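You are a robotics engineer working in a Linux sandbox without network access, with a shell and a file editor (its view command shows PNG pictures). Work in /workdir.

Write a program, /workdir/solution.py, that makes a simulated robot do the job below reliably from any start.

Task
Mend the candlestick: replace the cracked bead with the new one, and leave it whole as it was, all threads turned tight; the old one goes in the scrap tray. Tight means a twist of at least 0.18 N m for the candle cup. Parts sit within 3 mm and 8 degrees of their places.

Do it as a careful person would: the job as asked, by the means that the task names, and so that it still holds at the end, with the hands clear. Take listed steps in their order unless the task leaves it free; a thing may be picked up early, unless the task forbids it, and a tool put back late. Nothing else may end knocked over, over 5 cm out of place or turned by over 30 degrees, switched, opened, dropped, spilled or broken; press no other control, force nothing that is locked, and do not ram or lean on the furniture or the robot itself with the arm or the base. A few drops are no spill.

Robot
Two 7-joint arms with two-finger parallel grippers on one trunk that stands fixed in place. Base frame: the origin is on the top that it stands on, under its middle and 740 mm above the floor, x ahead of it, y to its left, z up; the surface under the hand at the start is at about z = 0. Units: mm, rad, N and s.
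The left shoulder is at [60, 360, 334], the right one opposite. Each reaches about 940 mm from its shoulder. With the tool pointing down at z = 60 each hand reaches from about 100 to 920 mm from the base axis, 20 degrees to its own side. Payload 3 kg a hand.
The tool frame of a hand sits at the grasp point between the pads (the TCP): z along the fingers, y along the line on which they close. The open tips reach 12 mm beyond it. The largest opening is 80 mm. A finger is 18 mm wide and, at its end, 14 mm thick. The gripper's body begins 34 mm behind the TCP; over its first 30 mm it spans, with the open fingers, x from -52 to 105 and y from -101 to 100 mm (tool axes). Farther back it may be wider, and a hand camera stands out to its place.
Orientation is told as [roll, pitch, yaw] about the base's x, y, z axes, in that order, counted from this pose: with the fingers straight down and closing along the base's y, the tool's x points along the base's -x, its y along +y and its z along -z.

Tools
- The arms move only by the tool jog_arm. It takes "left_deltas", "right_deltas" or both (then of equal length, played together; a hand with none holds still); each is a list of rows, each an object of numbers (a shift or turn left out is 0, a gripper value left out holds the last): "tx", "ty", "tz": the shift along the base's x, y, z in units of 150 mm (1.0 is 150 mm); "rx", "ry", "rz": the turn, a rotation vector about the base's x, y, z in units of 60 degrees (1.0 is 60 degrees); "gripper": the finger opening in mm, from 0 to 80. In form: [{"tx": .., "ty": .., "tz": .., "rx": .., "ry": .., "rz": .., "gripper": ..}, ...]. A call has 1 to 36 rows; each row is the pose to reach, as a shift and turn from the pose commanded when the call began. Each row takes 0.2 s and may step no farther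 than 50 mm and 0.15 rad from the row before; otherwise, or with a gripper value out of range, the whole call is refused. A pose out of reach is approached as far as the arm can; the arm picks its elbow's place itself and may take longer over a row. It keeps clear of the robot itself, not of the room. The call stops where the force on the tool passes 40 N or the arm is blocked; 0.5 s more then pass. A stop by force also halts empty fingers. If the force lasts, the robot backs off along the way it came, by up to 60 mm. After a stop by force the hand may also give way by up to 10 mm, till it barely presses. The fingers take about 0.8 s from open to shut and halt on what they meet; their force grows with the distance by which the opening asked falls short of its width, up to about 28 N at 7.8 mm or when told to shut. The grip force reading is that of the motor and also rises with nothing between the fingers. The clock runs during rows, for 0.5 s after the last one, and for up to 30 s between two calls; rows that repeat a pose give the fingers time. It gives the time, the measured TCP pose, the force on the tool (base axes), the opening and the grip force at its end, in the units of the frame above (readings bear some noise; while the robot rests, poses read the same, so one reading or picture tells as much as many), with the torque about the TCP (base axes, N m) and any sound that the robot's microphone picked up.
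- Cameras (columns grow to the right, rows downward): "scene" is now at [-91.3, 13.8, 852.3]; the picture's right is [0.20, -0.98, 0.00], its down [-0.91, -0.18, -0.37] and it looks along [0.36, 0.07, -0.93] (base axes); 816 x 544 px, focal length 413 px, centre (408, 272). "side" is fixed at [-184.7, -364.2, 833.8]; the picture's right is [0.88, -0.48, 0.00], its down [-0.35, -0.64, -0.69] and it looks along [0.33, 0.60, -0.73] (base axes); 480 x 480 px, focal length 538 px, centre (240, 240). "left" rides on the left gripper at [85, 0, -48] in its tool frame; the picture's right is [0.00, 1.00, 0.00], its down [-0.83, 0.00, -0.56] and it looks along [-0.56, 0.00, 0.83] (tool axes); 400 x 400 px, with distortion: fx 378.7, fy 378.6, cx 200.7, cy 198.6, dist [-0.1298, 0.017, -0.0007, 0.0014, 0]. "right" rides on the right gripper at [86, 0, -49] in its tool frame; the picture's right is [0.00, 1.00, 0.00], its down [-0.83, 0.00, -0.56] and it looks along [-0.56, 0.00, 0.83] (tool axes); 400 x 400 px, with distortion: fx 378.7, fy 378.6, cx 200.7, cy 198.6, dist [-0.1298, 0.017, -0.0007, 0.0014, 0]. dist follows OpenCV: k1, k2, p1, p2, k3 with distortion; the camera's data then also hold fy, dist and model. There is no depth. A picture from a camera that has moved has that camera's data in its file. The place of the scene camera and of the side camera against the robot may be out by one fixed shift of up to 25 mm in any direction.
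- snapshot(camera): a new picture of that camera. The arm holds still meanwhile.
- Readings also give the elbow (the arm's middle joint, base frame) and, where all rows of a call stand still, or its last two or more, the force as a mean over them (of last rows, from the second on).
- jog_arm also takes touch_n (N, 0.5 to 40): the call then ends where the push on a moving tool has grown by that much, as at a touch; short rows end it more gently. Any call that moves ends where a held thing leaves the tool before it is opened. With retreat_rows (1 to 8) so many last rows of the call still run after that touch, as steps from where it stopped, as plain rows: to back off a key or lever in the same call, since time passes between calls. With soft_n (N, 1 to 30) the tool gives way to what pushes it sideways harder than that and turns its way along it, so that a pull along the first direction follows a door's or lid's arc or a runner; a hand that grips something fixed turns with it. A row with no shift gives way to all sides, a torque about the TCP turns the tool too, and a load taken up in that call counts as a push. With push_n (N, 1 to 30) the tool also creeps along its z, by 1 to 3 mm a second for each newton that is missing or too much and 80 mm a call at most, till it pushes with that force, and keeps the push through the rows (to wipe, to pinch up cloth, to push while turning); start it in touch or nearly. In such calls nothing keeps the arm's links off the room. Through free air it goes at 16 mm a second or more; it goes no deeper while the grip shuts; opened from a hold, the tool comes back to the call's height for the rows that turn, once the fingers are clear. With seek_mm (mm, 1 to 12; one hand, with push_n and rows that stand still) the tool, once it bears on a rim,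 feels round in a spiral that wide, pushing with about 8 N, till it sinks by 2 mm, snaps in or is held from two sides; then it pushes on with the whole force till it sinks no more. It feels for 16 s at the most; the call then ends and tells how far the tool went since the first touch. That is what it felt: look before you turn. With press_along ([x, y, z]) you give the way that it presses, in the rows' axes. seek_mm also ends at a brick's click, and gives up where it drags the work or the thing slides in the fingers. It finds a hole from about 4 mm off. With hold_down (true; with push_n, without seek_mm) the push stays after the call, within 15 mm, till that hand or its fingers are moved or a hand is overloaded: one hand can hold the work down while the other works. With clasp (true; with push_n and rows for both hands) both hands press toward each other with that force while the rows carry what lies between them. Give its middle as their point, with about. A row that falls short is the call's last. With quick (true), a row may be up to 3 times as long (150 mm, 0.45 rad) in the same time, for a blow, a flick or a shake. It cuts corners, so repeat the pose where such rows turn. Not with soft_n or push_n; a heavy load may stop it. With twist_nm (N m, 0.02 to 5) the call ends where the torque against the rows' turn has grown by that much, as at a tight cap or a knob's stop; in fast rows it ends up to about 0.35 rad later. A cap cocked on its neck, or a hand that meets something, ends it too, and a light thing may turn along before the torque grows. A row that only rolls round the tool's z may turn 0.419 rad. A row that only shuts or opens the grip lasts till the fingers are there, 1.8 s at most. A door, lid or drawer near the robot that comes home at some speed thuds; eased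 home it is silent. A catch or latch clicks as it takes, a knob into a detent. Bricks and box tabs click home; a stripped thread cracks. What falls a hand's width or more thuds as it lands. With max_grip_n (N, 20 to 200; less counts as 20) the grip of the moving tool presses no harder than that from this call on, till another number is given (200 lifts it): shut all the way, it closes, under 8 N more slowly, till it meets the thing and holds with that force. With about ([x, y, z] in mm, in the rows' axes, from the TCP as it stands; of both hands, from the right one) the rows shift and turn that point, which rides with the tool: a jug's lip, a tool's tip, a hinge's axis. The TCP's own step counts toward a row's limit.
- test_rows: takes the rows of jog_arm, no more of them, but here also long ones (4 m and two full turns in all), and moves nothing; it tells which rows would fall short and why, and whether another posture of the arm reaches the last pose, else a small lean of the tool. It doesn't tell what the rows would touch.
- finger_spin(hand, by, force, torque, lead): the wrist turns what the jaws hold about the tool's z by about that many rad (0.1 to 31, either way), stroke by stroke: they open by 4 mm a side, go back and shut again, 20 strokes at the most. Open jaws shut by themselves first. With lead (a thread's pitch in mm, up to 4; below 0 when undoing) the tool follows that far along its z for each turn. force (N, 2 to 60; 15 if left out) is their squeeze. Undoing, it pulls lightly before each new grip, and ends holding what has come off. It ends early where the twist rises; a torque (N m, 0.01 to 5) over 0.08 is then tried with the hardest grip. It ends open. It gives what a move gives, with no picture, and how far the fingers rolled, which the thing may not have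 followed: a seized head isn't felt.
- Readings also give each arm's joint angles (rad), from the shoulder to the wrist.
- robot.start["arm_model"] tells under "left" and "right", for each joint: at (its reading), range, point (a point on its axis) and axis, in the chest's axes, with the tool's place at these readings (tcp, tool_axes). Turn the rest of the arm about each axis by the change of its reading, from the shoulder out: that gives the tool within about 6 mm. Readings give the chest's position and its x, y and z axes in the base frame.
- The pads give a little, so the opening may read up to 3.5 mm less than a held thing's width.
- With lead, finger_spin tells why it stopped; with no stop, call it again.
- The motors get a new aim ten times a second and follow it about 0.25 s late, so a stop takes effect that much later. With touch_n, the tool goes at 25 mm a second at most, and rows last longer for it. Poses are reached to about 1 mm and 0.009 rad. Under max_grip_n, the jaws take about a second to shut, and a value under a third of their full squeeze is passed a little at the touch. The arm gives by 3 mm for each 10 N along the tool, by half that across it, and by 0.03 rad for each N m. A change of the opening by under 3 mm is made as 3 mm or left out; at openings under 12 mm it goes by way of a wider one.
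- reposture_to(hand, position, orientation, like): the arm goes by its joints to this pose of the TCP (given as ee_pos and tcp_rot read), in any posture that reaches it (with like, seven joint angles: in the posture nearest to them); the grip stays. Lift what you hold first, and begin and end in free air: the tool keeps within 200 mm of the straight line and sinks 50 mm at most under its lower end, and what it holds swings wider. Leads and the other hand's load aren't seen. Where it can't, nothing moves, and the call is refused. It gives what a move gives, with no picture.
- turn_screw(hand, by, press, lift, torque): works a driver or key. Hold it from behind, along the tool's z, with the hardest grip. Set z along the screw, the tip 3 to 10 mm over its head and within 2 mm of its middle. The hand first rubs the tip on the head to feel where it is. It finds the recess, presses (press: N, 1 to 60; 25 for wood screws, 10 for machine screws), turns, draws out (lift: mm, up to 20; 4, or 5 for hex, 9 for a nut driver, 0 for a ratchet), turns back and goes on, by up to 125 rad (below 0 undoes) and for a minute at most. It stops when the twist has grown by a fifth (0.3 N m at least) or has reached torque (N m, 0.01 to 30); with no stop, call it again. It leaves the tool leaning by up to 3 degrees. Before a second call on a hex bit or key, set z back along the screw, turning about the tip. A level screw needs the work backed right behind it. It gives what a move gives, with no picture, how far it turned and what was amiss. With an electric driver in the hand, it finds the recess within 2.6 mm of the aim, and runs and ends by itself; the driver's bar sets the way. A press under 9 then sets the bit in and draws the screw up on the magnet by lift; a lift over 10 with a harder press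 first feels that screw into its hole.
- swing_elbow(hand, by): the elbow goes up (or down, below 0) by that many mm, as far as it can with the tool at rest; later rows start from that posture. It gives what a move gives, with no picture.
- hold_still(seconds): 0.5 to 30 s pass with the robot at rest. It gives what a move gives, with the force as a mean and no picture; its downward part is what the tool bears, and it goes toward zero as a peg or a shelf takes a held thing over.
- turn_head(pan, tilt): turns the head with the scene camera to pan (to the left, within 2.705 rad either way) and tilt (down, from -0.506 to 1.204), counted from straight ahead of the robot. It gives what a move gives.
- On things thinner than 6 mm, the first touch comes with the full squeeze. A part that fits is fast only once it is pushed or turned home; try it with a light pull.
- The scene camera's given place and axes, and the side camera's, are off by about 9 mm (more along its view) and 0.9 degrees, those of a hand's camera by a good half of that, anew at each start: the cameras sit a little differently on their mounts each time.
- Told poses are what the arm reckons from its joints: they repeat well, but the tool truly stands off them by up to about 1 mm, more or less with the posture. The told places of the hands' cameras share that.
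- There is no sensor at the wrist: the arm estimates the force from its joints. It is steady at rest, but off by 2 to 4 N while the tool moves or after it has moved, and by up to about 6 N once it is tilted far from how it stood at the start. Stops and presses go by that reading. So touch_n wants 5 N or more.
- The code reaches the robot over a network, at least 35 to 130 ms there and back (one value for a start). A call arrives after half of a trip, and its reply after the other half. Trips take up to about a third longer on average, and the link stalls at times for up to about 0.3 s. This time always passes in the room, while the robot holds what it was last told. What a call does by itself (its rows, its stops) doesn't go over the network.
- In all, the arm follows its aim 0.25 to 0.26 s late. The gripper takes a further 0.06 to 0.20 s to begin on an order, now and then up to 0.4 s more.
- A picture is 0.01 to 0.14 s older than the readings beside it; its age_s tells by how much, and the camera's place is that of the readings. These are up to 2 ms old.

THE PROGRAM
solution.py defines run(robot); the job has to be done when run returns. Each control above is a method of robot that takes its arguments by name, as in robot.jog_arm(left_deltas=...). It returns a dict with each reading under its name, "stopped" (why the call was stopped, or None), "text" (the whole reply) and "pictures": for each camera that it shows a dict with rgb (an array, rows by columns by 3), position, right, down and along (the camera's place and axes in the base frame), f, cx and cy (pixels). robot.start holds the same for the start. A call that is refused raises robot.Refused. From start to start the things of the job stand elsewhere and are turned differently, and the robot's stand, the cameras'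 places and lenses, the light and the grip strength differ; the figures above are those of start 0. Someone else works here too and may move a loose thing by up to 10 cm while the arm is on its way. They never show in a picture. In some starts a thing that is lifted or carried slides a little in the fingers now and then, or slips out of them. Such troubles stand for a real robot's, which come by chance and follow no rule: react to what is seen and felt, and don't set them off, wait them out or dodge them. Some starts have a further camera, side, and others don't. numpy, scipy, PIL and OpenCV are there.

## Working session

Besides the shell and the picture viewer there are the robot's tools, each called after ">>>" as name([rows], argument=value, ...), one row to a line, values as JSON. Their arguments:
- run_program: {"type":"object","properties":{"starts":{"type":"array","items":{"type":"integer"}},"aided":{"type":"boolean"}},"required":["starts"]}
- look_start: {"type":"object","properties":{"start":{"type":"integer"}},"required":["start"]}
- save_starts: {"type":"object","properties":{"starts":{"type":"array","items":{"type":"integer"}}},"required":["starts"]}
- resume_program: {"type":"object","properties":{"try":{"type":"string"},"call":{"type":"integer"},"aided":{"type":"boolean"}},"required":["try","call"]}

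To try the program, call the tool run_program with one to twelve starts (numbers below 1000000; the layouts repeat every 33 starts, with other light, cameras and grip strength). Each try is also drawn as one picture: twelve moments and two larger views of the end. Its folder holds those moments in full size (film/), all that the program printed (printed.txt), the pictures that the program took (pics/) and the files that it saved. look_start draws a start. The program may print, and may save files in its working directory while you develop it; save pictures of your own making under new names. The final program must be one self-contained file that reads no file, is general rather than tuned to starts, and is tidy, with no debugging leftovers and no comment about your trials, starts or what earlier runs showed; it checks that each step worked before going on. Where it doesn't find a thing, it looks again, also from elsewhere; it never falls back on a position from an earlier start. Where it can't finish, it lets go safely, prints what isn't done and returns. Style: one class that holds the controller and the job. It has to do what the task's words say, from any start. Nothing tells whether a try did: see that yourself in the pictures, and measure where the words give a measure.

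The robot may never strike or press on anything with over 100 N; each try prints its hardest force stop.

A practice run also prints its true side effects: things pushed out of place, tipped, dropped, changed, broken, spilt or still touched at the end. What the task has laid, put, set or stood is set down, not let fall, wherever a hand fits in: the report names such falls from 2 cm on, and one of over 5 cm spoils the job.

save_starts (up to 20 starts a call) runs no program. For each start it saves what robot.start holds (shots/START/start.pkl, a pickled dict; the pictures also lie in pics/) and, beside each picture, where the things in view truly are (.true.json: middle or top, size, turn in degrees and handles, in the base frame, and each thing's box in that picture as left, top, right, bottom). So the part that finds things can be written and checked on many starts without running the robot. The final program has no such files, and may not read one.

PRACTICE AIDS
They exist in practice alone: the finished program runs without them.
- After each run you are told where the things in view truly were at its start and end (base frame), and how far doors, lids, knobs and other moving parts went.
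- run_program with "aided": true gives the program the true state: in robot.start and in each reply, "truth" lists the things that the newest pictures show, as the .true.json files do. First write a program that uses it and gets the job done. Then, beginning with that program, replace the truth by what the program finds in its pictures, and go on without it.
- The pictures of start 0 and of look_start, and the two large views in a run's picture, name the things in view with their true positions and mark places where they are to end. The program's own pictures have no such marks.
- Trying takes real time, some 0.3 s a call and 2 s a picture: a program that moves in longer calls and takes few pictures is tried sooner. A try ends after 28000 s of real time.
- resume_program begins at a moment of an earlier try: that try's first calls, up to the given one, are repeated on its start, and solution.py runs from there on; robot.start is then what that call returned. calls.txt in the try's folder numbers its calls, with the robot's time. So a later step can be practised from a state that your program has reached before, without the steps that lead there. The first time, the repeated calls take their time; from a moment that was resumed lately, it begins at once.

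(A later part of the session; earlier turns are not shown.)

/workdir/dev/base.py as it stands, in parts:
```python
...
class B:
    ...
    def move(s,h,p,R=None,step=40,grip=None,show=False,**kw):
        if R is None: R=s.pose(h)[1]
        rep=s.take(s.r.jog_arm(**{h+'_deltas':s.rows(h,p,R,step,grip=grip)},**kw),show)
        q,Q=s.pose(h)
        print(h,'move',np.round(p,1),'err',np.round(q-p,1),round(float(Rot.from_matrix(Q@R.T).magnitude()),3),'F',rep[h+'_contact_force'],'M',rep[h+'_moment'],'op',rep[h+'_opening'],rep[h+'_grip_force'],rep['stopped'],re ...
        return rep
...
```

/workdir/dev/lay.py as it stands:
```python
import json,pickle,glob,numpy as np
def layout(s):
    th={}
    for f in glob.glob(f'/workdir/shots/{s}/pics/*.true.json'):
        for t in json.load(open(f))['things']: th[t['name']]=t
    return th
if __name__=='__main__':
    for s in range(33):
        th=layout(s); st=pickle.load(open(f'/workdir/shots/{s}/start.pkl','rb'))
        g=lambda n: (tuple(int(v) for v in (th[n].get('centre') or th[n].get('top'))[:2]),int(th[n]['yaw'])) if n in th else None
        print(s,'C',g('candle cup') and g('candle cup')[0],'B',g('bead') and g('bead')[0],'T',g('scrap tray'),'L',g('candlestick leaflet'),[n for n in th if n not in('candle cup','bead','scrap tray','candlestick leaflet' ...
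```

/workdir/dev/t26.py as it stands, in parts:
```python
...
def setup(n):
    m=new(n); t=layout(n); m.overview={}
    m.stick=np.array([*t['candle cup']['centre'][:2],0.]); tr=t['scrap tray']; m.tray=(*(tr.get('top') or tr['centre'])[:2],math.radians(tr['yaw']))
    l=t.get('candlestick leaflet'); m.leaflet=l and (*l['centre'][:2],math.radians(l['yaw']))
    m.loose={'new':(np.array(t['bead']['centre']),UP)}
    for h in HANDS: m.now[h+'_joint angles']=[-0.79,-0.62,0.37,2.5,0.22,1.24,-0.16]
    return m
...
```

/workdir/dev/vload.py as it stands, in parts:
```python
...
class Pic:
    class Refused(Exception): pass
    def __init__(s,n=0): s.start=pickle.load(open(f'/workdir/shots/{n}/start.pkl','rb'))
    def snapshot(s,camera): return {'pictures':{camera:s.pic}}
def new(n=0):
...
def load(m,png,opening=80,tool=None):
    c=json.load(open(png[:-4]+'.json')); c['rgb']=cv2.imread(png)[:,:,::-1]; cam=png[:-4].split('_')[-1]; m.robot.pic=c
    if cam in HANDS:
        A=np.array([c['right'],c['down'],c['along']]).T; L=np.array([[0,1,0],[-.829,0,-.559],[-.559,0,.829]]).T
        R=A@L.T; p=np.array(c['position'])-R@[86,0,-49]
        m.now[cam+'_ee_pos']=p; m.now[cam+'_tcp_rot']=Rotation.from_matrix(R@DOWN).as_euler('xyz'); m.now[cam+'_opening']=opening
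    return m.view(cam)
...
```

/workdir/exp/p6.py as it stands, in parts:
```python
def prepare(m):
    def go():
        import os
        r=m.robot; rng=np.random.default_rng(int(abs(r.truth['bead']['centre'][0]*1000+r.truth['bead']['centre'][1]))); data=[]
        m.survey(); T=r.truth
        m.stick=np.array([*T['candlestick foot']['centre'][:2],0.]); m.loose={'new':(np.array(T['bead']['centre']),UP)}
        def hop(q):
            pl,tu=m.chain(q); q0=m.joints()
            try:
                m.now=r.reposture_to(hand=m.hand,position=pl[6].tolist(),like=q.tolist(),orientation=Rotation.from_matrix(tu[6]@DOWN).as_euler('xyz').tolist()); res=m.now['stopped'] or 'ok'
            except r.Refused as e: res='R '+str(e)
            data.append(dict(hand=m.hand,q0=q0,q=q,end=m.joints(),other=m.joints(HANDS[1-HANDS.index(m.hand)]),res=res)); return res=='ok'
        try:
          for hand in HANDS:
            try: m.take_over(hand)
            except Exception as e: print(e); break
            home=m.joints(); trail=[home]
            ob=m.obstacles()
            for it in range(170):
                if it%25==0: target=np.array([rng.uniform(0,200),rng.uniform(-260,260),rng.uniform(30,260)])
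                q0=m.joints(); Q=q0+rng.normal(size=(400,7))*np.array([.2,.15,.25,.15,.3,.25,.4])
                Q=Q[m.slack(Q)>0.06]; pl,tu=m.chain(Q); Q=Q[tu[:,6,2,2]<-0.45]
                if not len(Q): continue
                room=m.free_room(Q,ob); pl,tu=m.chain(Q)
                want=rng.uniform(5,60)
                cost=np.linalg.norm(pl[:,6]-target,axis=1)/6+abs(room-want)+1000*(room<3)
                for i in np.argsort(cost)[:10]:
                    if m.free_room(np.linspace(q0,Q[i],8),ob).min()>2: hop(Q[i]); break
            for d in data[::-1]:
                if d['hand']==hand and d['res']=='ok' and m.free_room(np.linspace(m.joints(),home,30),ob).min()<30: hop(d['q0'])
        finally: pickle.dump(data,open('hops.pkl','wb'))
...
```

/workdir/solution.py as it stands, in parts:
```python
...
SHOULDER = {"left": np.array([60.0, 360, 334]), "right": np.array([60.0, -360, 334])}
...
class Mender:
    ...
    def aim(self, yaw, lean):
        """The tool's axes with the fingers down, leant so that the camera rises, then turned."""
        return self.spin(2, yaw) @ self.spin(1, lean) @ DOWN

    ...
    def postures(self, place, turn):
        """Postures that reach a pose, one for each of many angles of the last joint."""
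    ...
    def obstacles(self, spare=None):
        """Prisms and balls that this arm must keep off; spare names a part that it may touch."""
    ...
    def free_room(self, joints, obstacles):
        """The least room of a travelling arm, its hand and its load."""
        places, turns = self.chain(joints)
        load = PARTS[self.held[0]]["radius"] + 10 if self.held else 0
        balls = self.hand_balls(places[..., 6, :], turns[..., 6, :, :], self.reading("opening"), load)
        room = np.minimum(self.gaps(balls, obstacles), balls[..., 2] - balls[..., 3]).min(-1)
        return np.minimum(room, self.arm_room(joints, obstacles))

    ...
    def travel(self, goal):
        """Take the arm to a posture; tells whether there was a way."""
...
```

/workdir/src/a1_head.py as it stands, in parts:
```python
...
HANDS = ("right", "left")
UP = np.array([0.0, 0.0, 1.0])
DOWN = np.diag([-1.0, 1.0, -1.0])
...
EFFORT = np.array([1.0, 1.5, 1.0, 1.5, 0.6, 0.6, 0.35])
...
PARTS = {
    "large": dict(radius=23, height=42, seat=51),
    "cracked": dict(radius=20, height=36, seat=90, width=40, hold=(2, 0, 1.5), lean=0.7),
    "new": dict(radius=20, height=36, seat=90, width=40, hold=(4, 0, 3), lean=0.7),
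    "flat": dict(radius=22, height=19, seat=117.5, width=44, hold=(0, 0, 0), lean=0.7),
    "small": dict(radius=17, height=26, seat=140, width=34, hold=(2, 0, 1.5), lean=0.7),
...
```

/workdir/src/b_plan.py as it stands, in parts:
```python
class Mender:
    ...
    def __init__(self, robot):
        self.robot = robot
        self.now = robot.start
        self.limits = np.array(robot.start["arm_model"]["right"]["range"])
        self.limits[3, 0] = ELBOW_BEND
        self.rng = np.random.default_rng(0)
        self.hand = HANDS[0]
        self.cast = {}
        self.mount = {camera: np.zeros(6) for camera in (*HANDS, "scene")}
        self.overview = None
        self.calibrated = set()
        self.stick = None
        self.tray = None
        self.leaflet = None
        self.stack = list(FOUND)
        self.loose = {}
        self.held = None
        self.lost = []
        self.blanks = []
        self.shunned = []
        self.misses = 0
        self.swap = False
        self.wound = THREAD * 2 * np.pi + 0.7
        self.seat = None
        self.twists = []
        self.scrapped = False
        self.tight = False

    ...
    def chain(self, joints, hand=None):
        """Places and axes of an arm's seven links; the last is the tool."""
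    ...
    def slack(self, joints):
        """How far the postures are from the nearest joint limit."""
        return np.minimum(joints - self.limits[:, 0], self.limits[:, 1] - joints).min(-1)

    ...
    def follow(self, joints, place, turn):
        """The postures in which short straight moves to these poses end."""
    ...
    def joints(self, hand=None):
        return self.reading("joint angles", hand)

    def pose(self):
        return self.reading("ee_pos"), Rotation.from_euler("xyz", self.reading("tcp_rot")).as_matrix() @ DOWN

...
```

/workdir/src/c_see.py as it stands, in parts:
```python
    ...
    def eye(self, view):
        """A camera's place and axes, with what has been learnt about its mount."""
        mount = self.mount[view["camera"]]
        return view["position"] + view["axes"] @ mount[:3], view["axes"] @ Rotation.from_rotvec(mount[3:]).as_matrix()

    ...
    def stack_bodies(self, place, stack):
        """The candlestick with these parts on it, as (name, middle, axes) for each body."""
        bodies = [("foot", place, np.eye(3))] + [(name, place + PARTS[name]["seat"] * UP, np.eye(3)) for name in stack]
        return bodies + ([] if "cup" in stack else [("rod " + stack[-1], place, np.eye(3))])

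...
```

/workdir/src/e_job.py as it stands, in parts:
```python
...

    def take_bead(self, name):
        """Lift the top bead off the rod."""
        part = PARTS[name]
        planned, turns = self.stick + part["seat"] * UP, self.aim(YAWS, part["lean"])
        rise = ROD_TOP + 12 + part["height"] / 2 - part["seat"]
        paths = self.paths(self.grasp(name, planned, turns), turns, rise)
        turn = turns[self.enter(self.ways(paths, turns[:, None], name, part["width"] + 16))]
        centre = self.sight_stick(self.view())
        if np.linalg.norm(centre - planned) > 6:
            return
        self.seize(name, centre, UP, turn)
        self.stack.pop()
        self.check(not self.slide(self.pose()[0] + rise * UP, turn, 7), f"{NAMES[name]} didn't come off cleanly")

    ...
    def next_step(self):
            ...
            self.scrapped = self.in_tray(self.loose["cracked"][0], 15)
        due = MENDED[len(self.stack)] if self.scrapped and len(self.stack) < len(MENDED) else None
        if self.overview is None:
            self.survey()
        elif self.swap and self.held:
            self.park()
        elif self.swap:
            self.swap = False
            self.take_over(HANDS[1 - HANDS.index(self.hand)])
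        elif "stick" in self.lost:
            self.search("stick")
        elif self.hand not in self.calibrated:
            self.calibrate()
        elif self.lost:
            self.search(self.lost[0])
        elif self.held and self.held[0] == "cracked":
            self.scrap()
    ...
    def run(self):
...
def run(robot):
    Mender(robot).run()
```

```bash
cd /workdir/dev; cat > mock.py <<'E'
from vload import *
from lay import layout
import io,contextlib
class Bot:
    class Refused(Exception): pass
    def __init__(s,n):
        s.start=pickle.load(open(f'/workdir/shots/{n}/start.pkl','rb')); s.st={k:v for k,v in s.start.items() if k not in('pictures','truth')}; s.calls=0; s.worst=(99,''); s.path=0
    def setq(s,h,q):
        m=s.m; pl,tu=m.chain(q,h); s.st=dict(s.st); s.st[h+'_joint angles']=list(q); s.st[h+'_ee_pos']=list(pl[6]); s.st[h+'_tcp_rot']=list(Rotation.from_matrix(tu[6]@DOWN).as_euler('xyz'))
    def reposture_to(s,hand,position,like,orientation):
        s.calls+=1; s.path+=np.linalg.norm((np.array(like)-s.st[hand+'_joint angles'])*EFFORT); s.setq(hand,np.array(like)); s.m.flip+=abs(like[4])>1.9; return s.st
    def turn_head(s,**k): return s.st
    def jog_arm(s,**k):
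        s.calls+=1; m=s.m; h=m.hand; p,R=m.pose(); q=m.joints(); s.st=dict(s.st,stopped=None)
        for r in k[h+'_deltas']:
            if 'gripper' in r:
                s.st[h+'_opening']=r['gripper'] if r['gripper'] else PARTS[m.gripping]['width']-1.; s.st[h+'_grip_force']=30
                s.st[h+'_moment']=[0,0,0 if r['gripper'] else .3]; continue
            P=p+150*np.array([r['tx'],r['ty'],r['tz']]); T=Rotation.from_rotvec(np.array([r['rx'],r['ry'],r['rz']])*np.pi/3).as_matrix()@R
            q2=m.follow(m.follow(q,P,T),P,T)
            if m.slack(q2)<-0.005: print('   LIMIT',q2.round(2)); break
            q=q2; s.setq(h,q)
        return s.st
class M(Mender):
    flip=0
    def truth(m,t):
        tr=t['scrap tray']; m.T=dict(stick=np.array([*t['candle cup']['centre'][:2],0.]),tray=(*(tr.get('top') or tr['centre'])[:2],math.radians(tr['yaw'])),new=np.array(t['bead']['centre']))
        l=t.get('candlestick leaflet'); m.T['leaflet']=l and (*l['centre'][:2],math.radians(l['yaw']))
    def view(m,camera=None): return dict(axes=np.eye(3))
    def notice(m,view,name,centre=0,radius=0):
        if name=='new': m.loose[name]=m.T[name],UP
        elif name in m.T: setattr(m,name,m.T[name])
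        return True
    def seize(m,name,*a): m.gripping=name; return super().seize(name,*a)
    def fit_stick(m,views,stack,*a,**k): return m.stack_bodies(m.T['stick'],stack), np.ones(7)*(m.stick[2]<5)
    def sight_loose(m,view,name): return m.loose[name]
    def sight_held(m,view): return True
    def bare(m,view,spots,radius): return (spots[:,0]>-60)&(spots[:,0]<500)&(abs(spots[:,1])<450)
def play(n,edit=None,quiet=True):
    b=Bot(n); m=b.m=M(b); m.truth(layout(n)); t0=time.time()
    for h in HANDS: b.setq(h,np.array(b.st[h+'_joint angles']))
    m.now=b.st
    if edit: edit(m)
    log=[]
    for name in ('calibrate','unscrew','take_bead','pick','park','scrap','thread','tighten','take_over'):
        def g(*a,f=getattr(m,name),name=name):
            log.append(name[:4]+''.join('.'+x[:2] for x in a))
            try: return f(*a)
            except Exception as e: log[-1]+='!'+m.hand[0]+('' if isinstance(e,LookupError) else str(e)[-14:]); raise
        setattr(m,name,g)
    f=io.StringIO()
    with contextlib.redirect_stdout(f): m.run()
    out=f.getvalue(); L=[]
    for l in log:
        if L and L[-1][0]==l: L[-1][1]+=1
        else: L.append([l,1])
    s=' '.join(l+(f'*{c}' if c>1 else '') for l,c in L)
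    print(n,'OK' if m.tight else 'FAIL',m.T['stick'][:2].round(),m.T['new'][:2].round(),m.hand[0],'calls',b.calls,f'path {b.path:.0f} flips {m.flip} limit {out.count("LIMIT")} tr {out.count("Trouble")} {time.time()-t0:.0f}s',s[:420] if out.count('Trouble') or not quiet else '',flush=True)
    return m
if __name__=='__main__':
    from multiprocessing import Pool
    def job(n): play(n)
    Pool(2).map(job,[int(a) for a in sys.argv[1:]] or range(33),1)
E
export OMP_NUM_THREADS=1; timeout 560 python3 mock.py 2 8 16 18 27 9 13 17 31 15
```

```text
2 OK [  53. -144.] [268. -89.] l calls 320 path 64 flips 0 limit 0 tr 0 23s 
8 FAIL [164. 241.] [91. 43.] l calls 385 path 78 flips 1 limit 0 tr 20 34s take.ri cali unsc*20 park take.sm park take.fl park take.cr scra pick.ne thre pick.fl thre pick.sm thre pick.cu thre!r park take.le cali!l take.ri pick.cu thre!r park take.le cali!l take.ri pick.cu thre!r park take.le cali!l take.ri pick.cu thre!r park take.le cali!l take.ri pick.cu thre!r park take.le cali!l take.ri pick.cu thre!r park take.le cali!l take.ri pick.cu thre!r park take.le cali!l take.ri pick.cu thre!r 
18 FAIL [ 91. 205.] [175.  48.] r calls 23 path 12 flips 0 limit 0 tr 20 3s take.le cali!l take.ri cali unsc unsc!r take.le cali!l take.ri unsc!r take.le cali!l take.ri unsc!r take.le cali!l take.ri unsc!r take.le cali!l take.ri unsc!r take.le cali!l take.ri unsc!r take.le cali!l take.ri unsc!r take.le cali!l take.ri unsc!r take.le cali!l take.ri unsc!r take.le cali!l take.ri unsc!r
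16 FAIL [ 50. 183.] [222. 125.] l calls 85 path 68 flips 0 limit 0 tr 20 17s take.ri cali!r take.le cali!l take.ri cali!r take.le cali!l take.ri cali!r take.le cali!l take.ri cali!r take.le cali!l take.ri cali!r take.le cali!l take.ri cali!r take.le cali!l take.ri cali!r take.le cali!l take.ri cali!r take.le cali!l take.ri cali!r take.le cali!l take.ri cali!r take.le cali!l
9 OK [100. 134.] [124.  26.] r calls 260 path 56 flips 1 limit 0 tr 0 13s 
13 OK [130. 146.] [181.   3.] r calls 261 path 59 flips 7 limit 0 tr 0 17s 
17 OK [100. 157.] [129. -31.] r calls 257 path 51 flips 0 limit 0 tr 0 19s 
27 FAIL [  18. -173.] [108. -75.] r calls 440 path 130 flips 0 limit 0 tr 20 68s take.le take.ri cali!r take.le cali unsc*20 park take.sm park take.fl park take.cr scra pick.ne thre pick.fl thre pick.sm thre pick.cu thre!l park take.ri cali!r take.le pick.cu thre!l park take.ri cali!r take.le pick.cu thre!l park take.ri cali!r take.le pick.cu thre!l park take.ri cali!r take.le pick.cu thre!l park take.ri cali!r take.le pick.cu thre!l park take.ri cali!r take.le pick.cu thre!l park take.ri cali!r 
31 OK [ 79. 165.] [210.  39.] r calls 311 path 53 flips 0 limit 0 tr 0 21s 
15 OK [240. -79.] [109.  39.] l calls 251 path 40 flips 0 limit 0 tr 0 12s 
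```

```bash
cd /workdir; python3 - <<'E'
s=open('exp/p6.py').read()
s=s.replace("""            home=m.joints(); trail=[home]
""","""            oh=HANDS[1-HANDS.index(hand)]; m.hand=oh; sd=np.sign(SHOULDER[oh][1])
            Q=m.postures(np.array([410.,490*sd,380]),m.aim(0.4*sd,0.)); Q=Q[(m.slack(Q)>0.2)&(m.free_room(Q,m.obstacles())>30)&(abs(Q[:,4])<1.5)]
            print('other',m.travel(Q[abs(Q[:,0]-rng.uniform(-1.7,1.7)).argmin()]),m.joints()); m.hand=hand
            home=m.joints(); trail=[home]
""")
s=s.replace("if it%25==0: target=np.array([rng.uniform(0,200),rng.uniform(-260,260),rng.uniform(30,260)])",
"""if it%20==0:
                    sd=np.sign(SHOULDER[hand][1])*(1 if it<100 else -1); a=rng.uniform(0.5,1.9); rad=rng.uniform(150,200)
                    target=np.array([60+rad*np.cos(a),sd*(360-rad*np.sin(a)),rng.choice([90,180,180,240])]); lean=0.7 if target[2]<100 else 0""")
s=s.replace("range(170)","range(200)").replace("np.array([.2,.15,.25,.15,.3,.25,.4])","np.array([.2,.15,.25,.15,.3,.25,.5])*rng.uniform(.3,1,(400,1))")
s=s.replace("want=rng.uniform(5,60)","want=rng.uniform(2,35)").replace("/6+abs(room-want)","/3+40*abs(np.arccos(-tu[:,6,2,2])-lean)+abs(room-want)")
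open('exp/p7.py','w').write(s)
E
cat src_ctx4/*.py dev/log.py exp/p7.py > solution.py
```

```text
(no output)
```

>>> run_program(starts=[0,3,5,14,26,28,1,11], aided=true)

```text
start 0: the program ran to its end; ended at 401 s after 417 calls; force stops 0; side effects: none; picture: runs/025_start0/film.png
truly, at the start (base frame, mm): candlestick foot middle [265.0, 124.0, 81.0], turned -122.0 degrees; large bead middle [265.0, 124.0, 51.0], turned -122.0 degrees; bead middle [84.0, 128.0, 18.0], turned 9.0 degrees; flat bead middle [265.0, 124.0, 117.0], turned -122.0 degrees; small bead middle [265.0, 124.0, 140.0], turned -122.0 degrees; candle cup middle [265.0, 124.0, 173.0], turned -122.0 degrees; cracked bead middle [265.0, 124.0, 90.0], turned -122.0 degrees; scrap tray top [172.0, -121.0, 4.0], turned 148.0 degrees; candlestick leaflet middle [471.0, 207.0, 133.0], turned -96.0 degrees
truly, at the end (base frame, mm): candlestick foot middle [265.0, 125.0, 81.0], turned -123.0 degrees; large bead middle [265.0, 125.0, 51.0], turned -123.0 degrees; bead middle [84.0, 128.0, 18.0], turned 9.0 degrees; flat bead middle [265.0, 125.0, 117.0], turned -123.0 degrees; small bead middle [265.0, 125.0, 140.0], turned -123.0 degrees; candle cup middle [265.0, 125.0, 173.0], turned -123.0 degrees; cracked bead middle [265.0, 125.0, 90.0], turned -123.0 degrees; scrap tray top [172.0, -121.0, 4.0], turned 148.0 degrees; candlestick leaflet middle [471.0, 207.0, 133.0], turned -96.0 degrees; scrap tray middle [172.0, -121.0, 12.0], turned 148.0 degrees

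start 3: the program ran to its end; ended at 559 s after 521 calls; force stops 0; side effects: none; picture: runs/025_start3/film.png
truly, at the start (base frame, mm): candlestick foot middle [264.0, -37.0, 81.0], turned -124.0 degrees; large bead middle [264.0, -37.0, 51.0], turned -124.0 degrees; bead middle [222.0, -159.0, 18.0], turned 121.0 degrees; flat bead middle [264.0, -37.0, 117.0], turned -124.0 degrees; small bead middle [264.0, -37.0, 140.0], turned -124.0 degrees; candle cup middle [264.0, -37.0, 173.0], turned -124.0 degrees; cracked bead middle [264.0, -37.0, 90.0], turned -124.0 degrees; scrap tray top [61.0, -137.0, 4.0], turned -71.0 degrees; candlestick leaflet middle [482.0, 93.0, 133.0], turned -81.0 degrees
truly, at the end (base frame, mm): candlestick foot middle [264.0, -37.0, 81.0], turned -124.0 degrees; large bead middle [264.0, -37.0, 51.0], turned -124.0 degrees; bead middle [222.0, -159.0, 18.0], turned 121.0 degrees; flat bead middle [264.0, -37.0, 117.0], turned -124.0 degrees; small bead middle [264.0, -37.0, 140.0], turned -124.0 degrees; candle cup middle [264.0, -37.0, 173.0], turned -125.0 degrees; cracked bead middle [264.0, -37.0, 90.0], turned -124.0 degrees; scrap tray top [61.0, -137.0, 4.0], turned -71.0 degrees; candlestick leaflet middle [482.0, 93.0, 133.0], turned -81.0 degrees; scrap tray middle [61.0, -137.0, 12.0], turned -71.0 degrees

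start 5: the program ran to its end; ended at 331 s after 326 calls; force stops 0; side effects: none; picture: runs/025_start5/film.png
truly, at the start (base frame, mm): candlestick foot middle [277.0, -24.0, 81.0], turned -83.0 degrees; large bead middle [277.0, -24.0, 51.0], turned -83.0 degrees; bead middle [185.0, 107.0, 18.0], turned -81.0 degrees; flat bead middle [277.0, -24.0, 117.0], turned -83.0 degrees; small bead middle [277.0, -24.0, 140.0], turned -83.0 degrees; candle cup middle [277.0, -24.0, 173.0], turned -83.0 degrees; cracked bead middle [277.0, -24.0, 90.0], turned -83.0 degrees; scrap tray top [102.0, -164.0, 4.0], turned 177.0 degrees; candlestick leaflet middle [497.0, 57.0, 133.0], turned -88.0 degrees
truly, at the end (base frame, mm): candlestick foot middle [276.0, -24.0, 81.0], turned -83.0 degrees; large bead middle [276.0, -24.0, 51.0], turned -83.0 degrees; bead middle [185.0, 107.0, 18.0], turned -81.0 degrees; flat bead middle [276.0, -24.0, 117.0], turned -83.0 degrees; small bead middle [276.0, -24.0, 140.0], turned -83.0 degrees; candle cup middle [276.0, -24.0, 173.0], turned -84.0 degrees; cracked bead middle [276.0, -24.0, 90.0], turned -83.0 degrees; scrap tray top [102.0, -164.0, 4.0], turned 177.0 degrees; candlestick leaflet middle [497.0, 57.0, 133.0], turned -88.0 degrees

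start 14: the program ran to its end; ended at 2 s after 1 calls; force stops 0; side effects: none; picture: runs/025_start14/film.png
truly, at the start (base frame, mm): candlestick foot middle [238.0, -16.0, 81.0], turned -75.0 degrees; large bead middle [238.0, -16.0, 51.0], turned -75.0 degrees; bead middle [111.0, 109.0, 18.0], turned -142.0 degrees; flat bead middle [238.0, -16.0, 117.0], turned -75.0 degrees; small bead middle [238.0, -16.0, 140.0], turned -75.0 degrees; candle cup middle [238.0, -16.0, 173.0], turned -75.0 degrees; cracked bead middle [238.0, -16.0, 90.0], turned -75.0 degrees; scrap tray top [74.0, -141.0, 4.0], turned 104.0 degrees; candlestick leaflet middle [474.0, -90.0, 133.0], turned -83.0 degrees
truly, at the end (base frame, mm): candlestick foot middle [238.0, -16.0, 81.0], turned -75.0 degrees; large bead middle [238.0, -16.0, 51.0], turned -75.0 degrees; bead middle [111.0, 109.0, 18.0], turned -142.0 degrees; flat bead middle [238.0, -16.0, 117.0], turned -75.0 degrees; small bead middle [238.0, -16.0, 140.0], turned -75.0 degrees; candle cup middle [238.0, -16.0, 173.0], turned -75.0 degrees; cracked bead middle [238.0, -16.0, 90.0], turned -75.0 degrees; scrap tray top [74.0, -141.0, 4.0], turned 104.0 degrees; candlestick leaflet middle [474.0, -90.0, 133.0], turned -83.0 degrees
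1 Traceback (most recent call last):

start 26: the program ran to its end; ended at 568 s after 561 calls; force stops 0; side effects: none; picture: runs/025_start26/film.png
truly, at the start (base frame, mm): candlestick foot middle [266.0, 6.0, 81.0], turned -63.0 degrees; large bead middle [266.0, 6.0, 51.0], turned -63.0 degrees; bead middle [133.0, -25.0, 18.0], turned 178.0 degrees; flat bead middle [266.0, 6.0, 117.0], turned -63.0 degrees; small bead middle [266.0, 6.0, 140.0], turned -63.0 degrees; candle cup middle [266.0, 6.0, 173.0], turned -63.0 degrees; cracked bead middle [266.0, 6.0, 90.0], turned -63.0 degrees; scrap tray top [74.0, -167.0, 4.0], turned -69.0 degrees; candlestick leaflet middle [481.0, 13.0, 133.0], turned -87.0 degrees
truly, at the end (base frame, mm): candlestick foot middle [266.0, 6.0, 81.0], turned -63.0 degrees; large bead middle [266.0, 6.0, 51.0], turned -63.0 degrees; bead middle [133.0, -25.0, 18.0], turned 178.0 degrees; flat bead middle [266.0, 6.0, 117.0], turned -63.0 degrees; small bead middle [266.0, 6.0, 140.0], turned -63.0 degrees; candle cup middle [266.0, 6.0, 173.0], turned -63.0 degrees; cracked bead middle [266.0, 6.0, 90.0], turned -63.0 degrees; scrap tray top [74.0, -167.0, 4.0], turned -69.0 degrees; scrap tray middle [74.0, -167.0, 12.0], turned -69.0 degrees

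start 28: the program ran to its end; ended at 216 s after 182 calls; force stops 0; side effects: none; picture: runs/025_start28/film.png
truly, at the start (base frame, mm): candlestick foot middle [257.0, 18.0, 81.0], turned -109.0 degrees; large bead middle [257.0, 18.0, 51.0], turned -109.0 degrees; bead middle [67.0, -121.0, 18.0], turned -68.0 degrees; flat bead middle [257.0, 18.0, 117.0], turned -109.0 degrees; small bead middle [257.0, 18.0, 140.0], turned -109.0 degrees; candle cup middle [257.0, 18.0, 173.0], turned -109.0 degrees; cracked bead middle [257.0, 18.0, 90.0], turned -109.0 degrees; scrap tray top [226.0, -152.0, 4.0], turned -178.0 degrees; candlestick leaflet middle [464.0, 16.0, 133.0], turned -84.0 degrees; scrap tray middle [226.0, -152.0, 12.0], turned -178.0 degrees
truly, at the end (base frame, mm): candlestick foot middle [257.0, 18.0, 81.0], turned -109.0 degrees; large bead middle [257.0, 18.0, 51.0], turned -109.0 degrees; bead middle [67.0, -121.0, 18.0], turned -68.0 degrees; flat bead middle [257.0, 18.0, 117.0], turned -109.0 degrees; small bead middle [257.0, 18.0, 140.0], turned -109.0 degrees; candle cup middle [257.0, 18.0, 173.0], turned -109.0 degrees; cracked bead middle [257.0, 18.0, 90.0], turned -109.0 degrees; scrap tray top [226.0, -152.0, 4.0], turned -178.0 degrees; candlestick leaflet middle [464.0, 16.0, 133.0], turned -84.0 degrees; scrap tray middle [226.0, -152.0, 12.0], turned -178.0 degrees

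start 1: the program ran to its end; ended at 352 s after 329 calls; force stops 0; side effects: none; picture: runs/025_start1/film.png
truly, at the start (base frame, mm): candlestick foot middle [189.0, 42.0, 81.0], turned -105.0 degrees; large bead middle [189.0, 42.0, 51.0], turned -105.0 degrees; bead middle [247.0, -98.0, 18.0], turned 39.0 degrees; flat bead middle [189.0, 42.0, 117.0], turned -105.0 degrees; small bead middle [189.0, 42.0, 140.0], turned -105.0 degrees; candle cup middle [189.0, 42.0, 173.0], turned -105.0 degrees; cracked bead middle [189.0, 42.0, 90.0], turned -105.0 degrees; scrap tray top [43.0, -156.0, 4.0], turned -82.0 degrees; candlestick leaflet middle [428.0, 24.0, 133.0], turned -79.0 degrees
truly, at the end (base frame, mm): candlestick foot middle [188.0, 42.0, 81.0], turned -106.0 degrees; large bead middle [188.0, 42.0, 51.0], turned -106.0 degrees; bead middle [247.0, -98.0, 18.0], turned 39.0 degrees; flat bead middle [188.0, 42.0, 117.0], turned -106.0 degrees; small bead middle [188.0, 42.0, 140.0], turned -106.0 degrees; candle cup middle [188.0, 42.0, 173.0], turned -108.0 degrees; cracked bead middle [188.0, 42.0, 90.0], turned -106.0 degrees; scrap tray top [43.0, -156.0, 4.0], turned -82.0 degrees

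start 11: the program ran to its end; ended at 401 s after 372 calls; force stops 0; side effects: none; picture: runs/025_start11/film.png
truly, at the start (base frame, mm): candlestick foot middle [237.0, -67.0, 81.0], turned -139.0 degrees; large bead middle [237.0, -67.0, 51.0], turned -139.0 degrees; bead middle [45.0, -158.0, 18.0], turned -17.0 degrees; flat bead middle [237.0, -67.0, 117.0], turned -139.0 degrees; small bead middle [237.0, -67.0, 140.0], turned -139.0 degrees; candle cup middle [237.0, -67.0, 173.0], turned -139.0 degrees; cracked bead middle [237.0, -67.0, 90.0], turned -139.0 degrees; scrap tray top [211.0, -224.0, 4.0], turned -9.0 degrees; candlestick leaflet middle [505.0, -84.0, 133.0], turned -89.0 degrees
truly, at the end (base frame, mm): candlestick foot middle [237.0, -67.0, 81.0], turned -139.0 degrees; large bead middle [237.0, -67.0, 51.0], turned -139.0 degrees; bead middle [45.0, -158.0, 18.0], turned -17.0 degrees; flat bead middle [237.0, -67.0, 117.0], turned -139.0 degrees; small bead middle [237.0, -67.0, 140.0], turned -139.0 degrees; candle cup middle [237.0, -67.0, 173.0], turned -139.0 degrees; cracked bead middle [237.0, -67.0, 90.0], turned -139.0 degrees; scrap tray top [211.0, -224.0, 4.0], turned -9.0 degrees; candlestick leaflet middle [505.0, -84.0, 133.0], turned -89.0 degrees
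```

```bash
cd /workdir/dev; python3 - <<'E'
from t23 import *
print(len(D),collections.Counter((d['hand'],d['res'][:80]) for d in D))
E
grep -h "^other" ../runs/025*/log.txt
```

```text
5092 Counter({('right', 'ok'): 2643, ('left', 'ok'): 2088, ('right', 'R it found no way there; nothing moved'): 283, ('left', 'R it found no way there; nothing moved'): 75, ('right', 'stopped (right hand): the arm was blocked (hand on something outside); the comma'): 2, ('left', "stopped (left hand): the arm was blocked (arm near the robot's body); the comman"): 1})
other True [-1.005 -0.684  0.543  2.491  0.346  1.281 -0.267]
other True [-1.632 -1.126  0.908  2.431  0.796  1.607 -0.693]
other True [-0.646 -0.593  0.25   2.499  0.145  1.229 -0.086]
other True [-1.072 -0.712  0.595  2.489  0.391  1.293 -0.307]
other True [-0.644 -0.595  0.246  2.501  0.147  1.225 -0.091]
other True [-1.002 -0.684  0.541  2.492  0.347  1.278 -0.267]
other True [-1.412 -0.92   0.819  2.463  0.63   1.436 -0.532]
other True [ 0.038 -0.614 -0.339  2.501 -0.202  1.234  0.23 ]
other True [-0.14  -0.59  -0.188  2.505 -0.106  1.218  0.141]
other True [ 0.759 -0.967 -0.85   2.452 -0.668  1.478  0.661]
other True [-1.422 -0.92   0.826  2.456  0.628  1.445 -0.538]
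other True [ 0.173 -0.648 -0.449  2.498 -0.281  1.25   0.295]
other True [ 1.356  1.309 -2.21   2.409  0.911  1.768 -0.805]
other True [-0.497 -0.583  0.122  2.505  0.07   1.216 -0.021]
```

```bash
cd /workdir; cat runs/025_start14/log.txt | cut -c1-200; cat runs/025_start14/calls.txt | cut -c1-400; python3 -c "
import pickle
s=pickle.load(open('shots/14/start.pkl','rb')); print({k:v for k,v in s.items() if 'pos' in k or 'joint' in k or 'rot' in k})"
```

```text
[0] t=0 cpu=0 survey () right
[0] t=0 cpu=0 stand_by () right
   entered row 1 q [-0.31, -0.58, -0.04, 2.5, -0.02, 1.22, 0.07] p [411.1, -489.4, 380.1] t=2
[1] t=2 cpu=0 stand_by () left
      route None
      route None
      route None
      route None
      route None
      route None
Traceback (most recent call last):
  File "solution.py", line 1308, in run_logged
    m.run()
    ~~~~~^^
  File "solution.py", line 1317, in go
    m.survey(); T=r.truth
    ~~~~~~~~^^
  File "solution.py", line 1280, in g
    r = f(m, *a, **k)
  File "solution.py", line 703, in survey
    self.stand_by()
    ~~~~~~~~~~~~~^^
  File "solution.py", line 1280, in g
    r = f(m, *a, **k)
  File "solution.py", line 427, in stand_by
    self.enter(ways)
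    ~~~~~~~~~~^^^^^^
  File "solution.py", line 1280, in g
    r = f(m, *a, **k)
  File "solution.py", line 411, in enter
    raise LookupError(f"the {self.hand} arm has no clear way there")
LookupError: the left arm has no clear way there
END t 2.2 calls 1 pics 0 {'new': '[111, 109, 18] y-142 t0', 'cracked': '[238, -16, 90] y-75 t0', 'flat': '[238, -16, 117] y-75 t0', 'small': '[238, -16, 140] y-75 t0', 'cup': '[238, -16, 173] y-75 t0'
1 2.2 s reposture_to
{'left_ee_pos': [595.2, 237.3, 356.5], 'left_tcp_rot': [0.0, 0.0, 0.0], 'left_joint angles': [0.145, -0.012, 0.08, 2.019, 0.002, 1.134, 0.225], 'right_ee_pos': [554.5, -362.5, 378.6], 'right_tcp_rot': [0.0, 0.0, 0.0], 'right_joint angles': [0.014, -0.192, -0.017, 2.164, -0.003, 1.169, -0.002], 'chest position': [0.0, 0.2, 333.8]}
```

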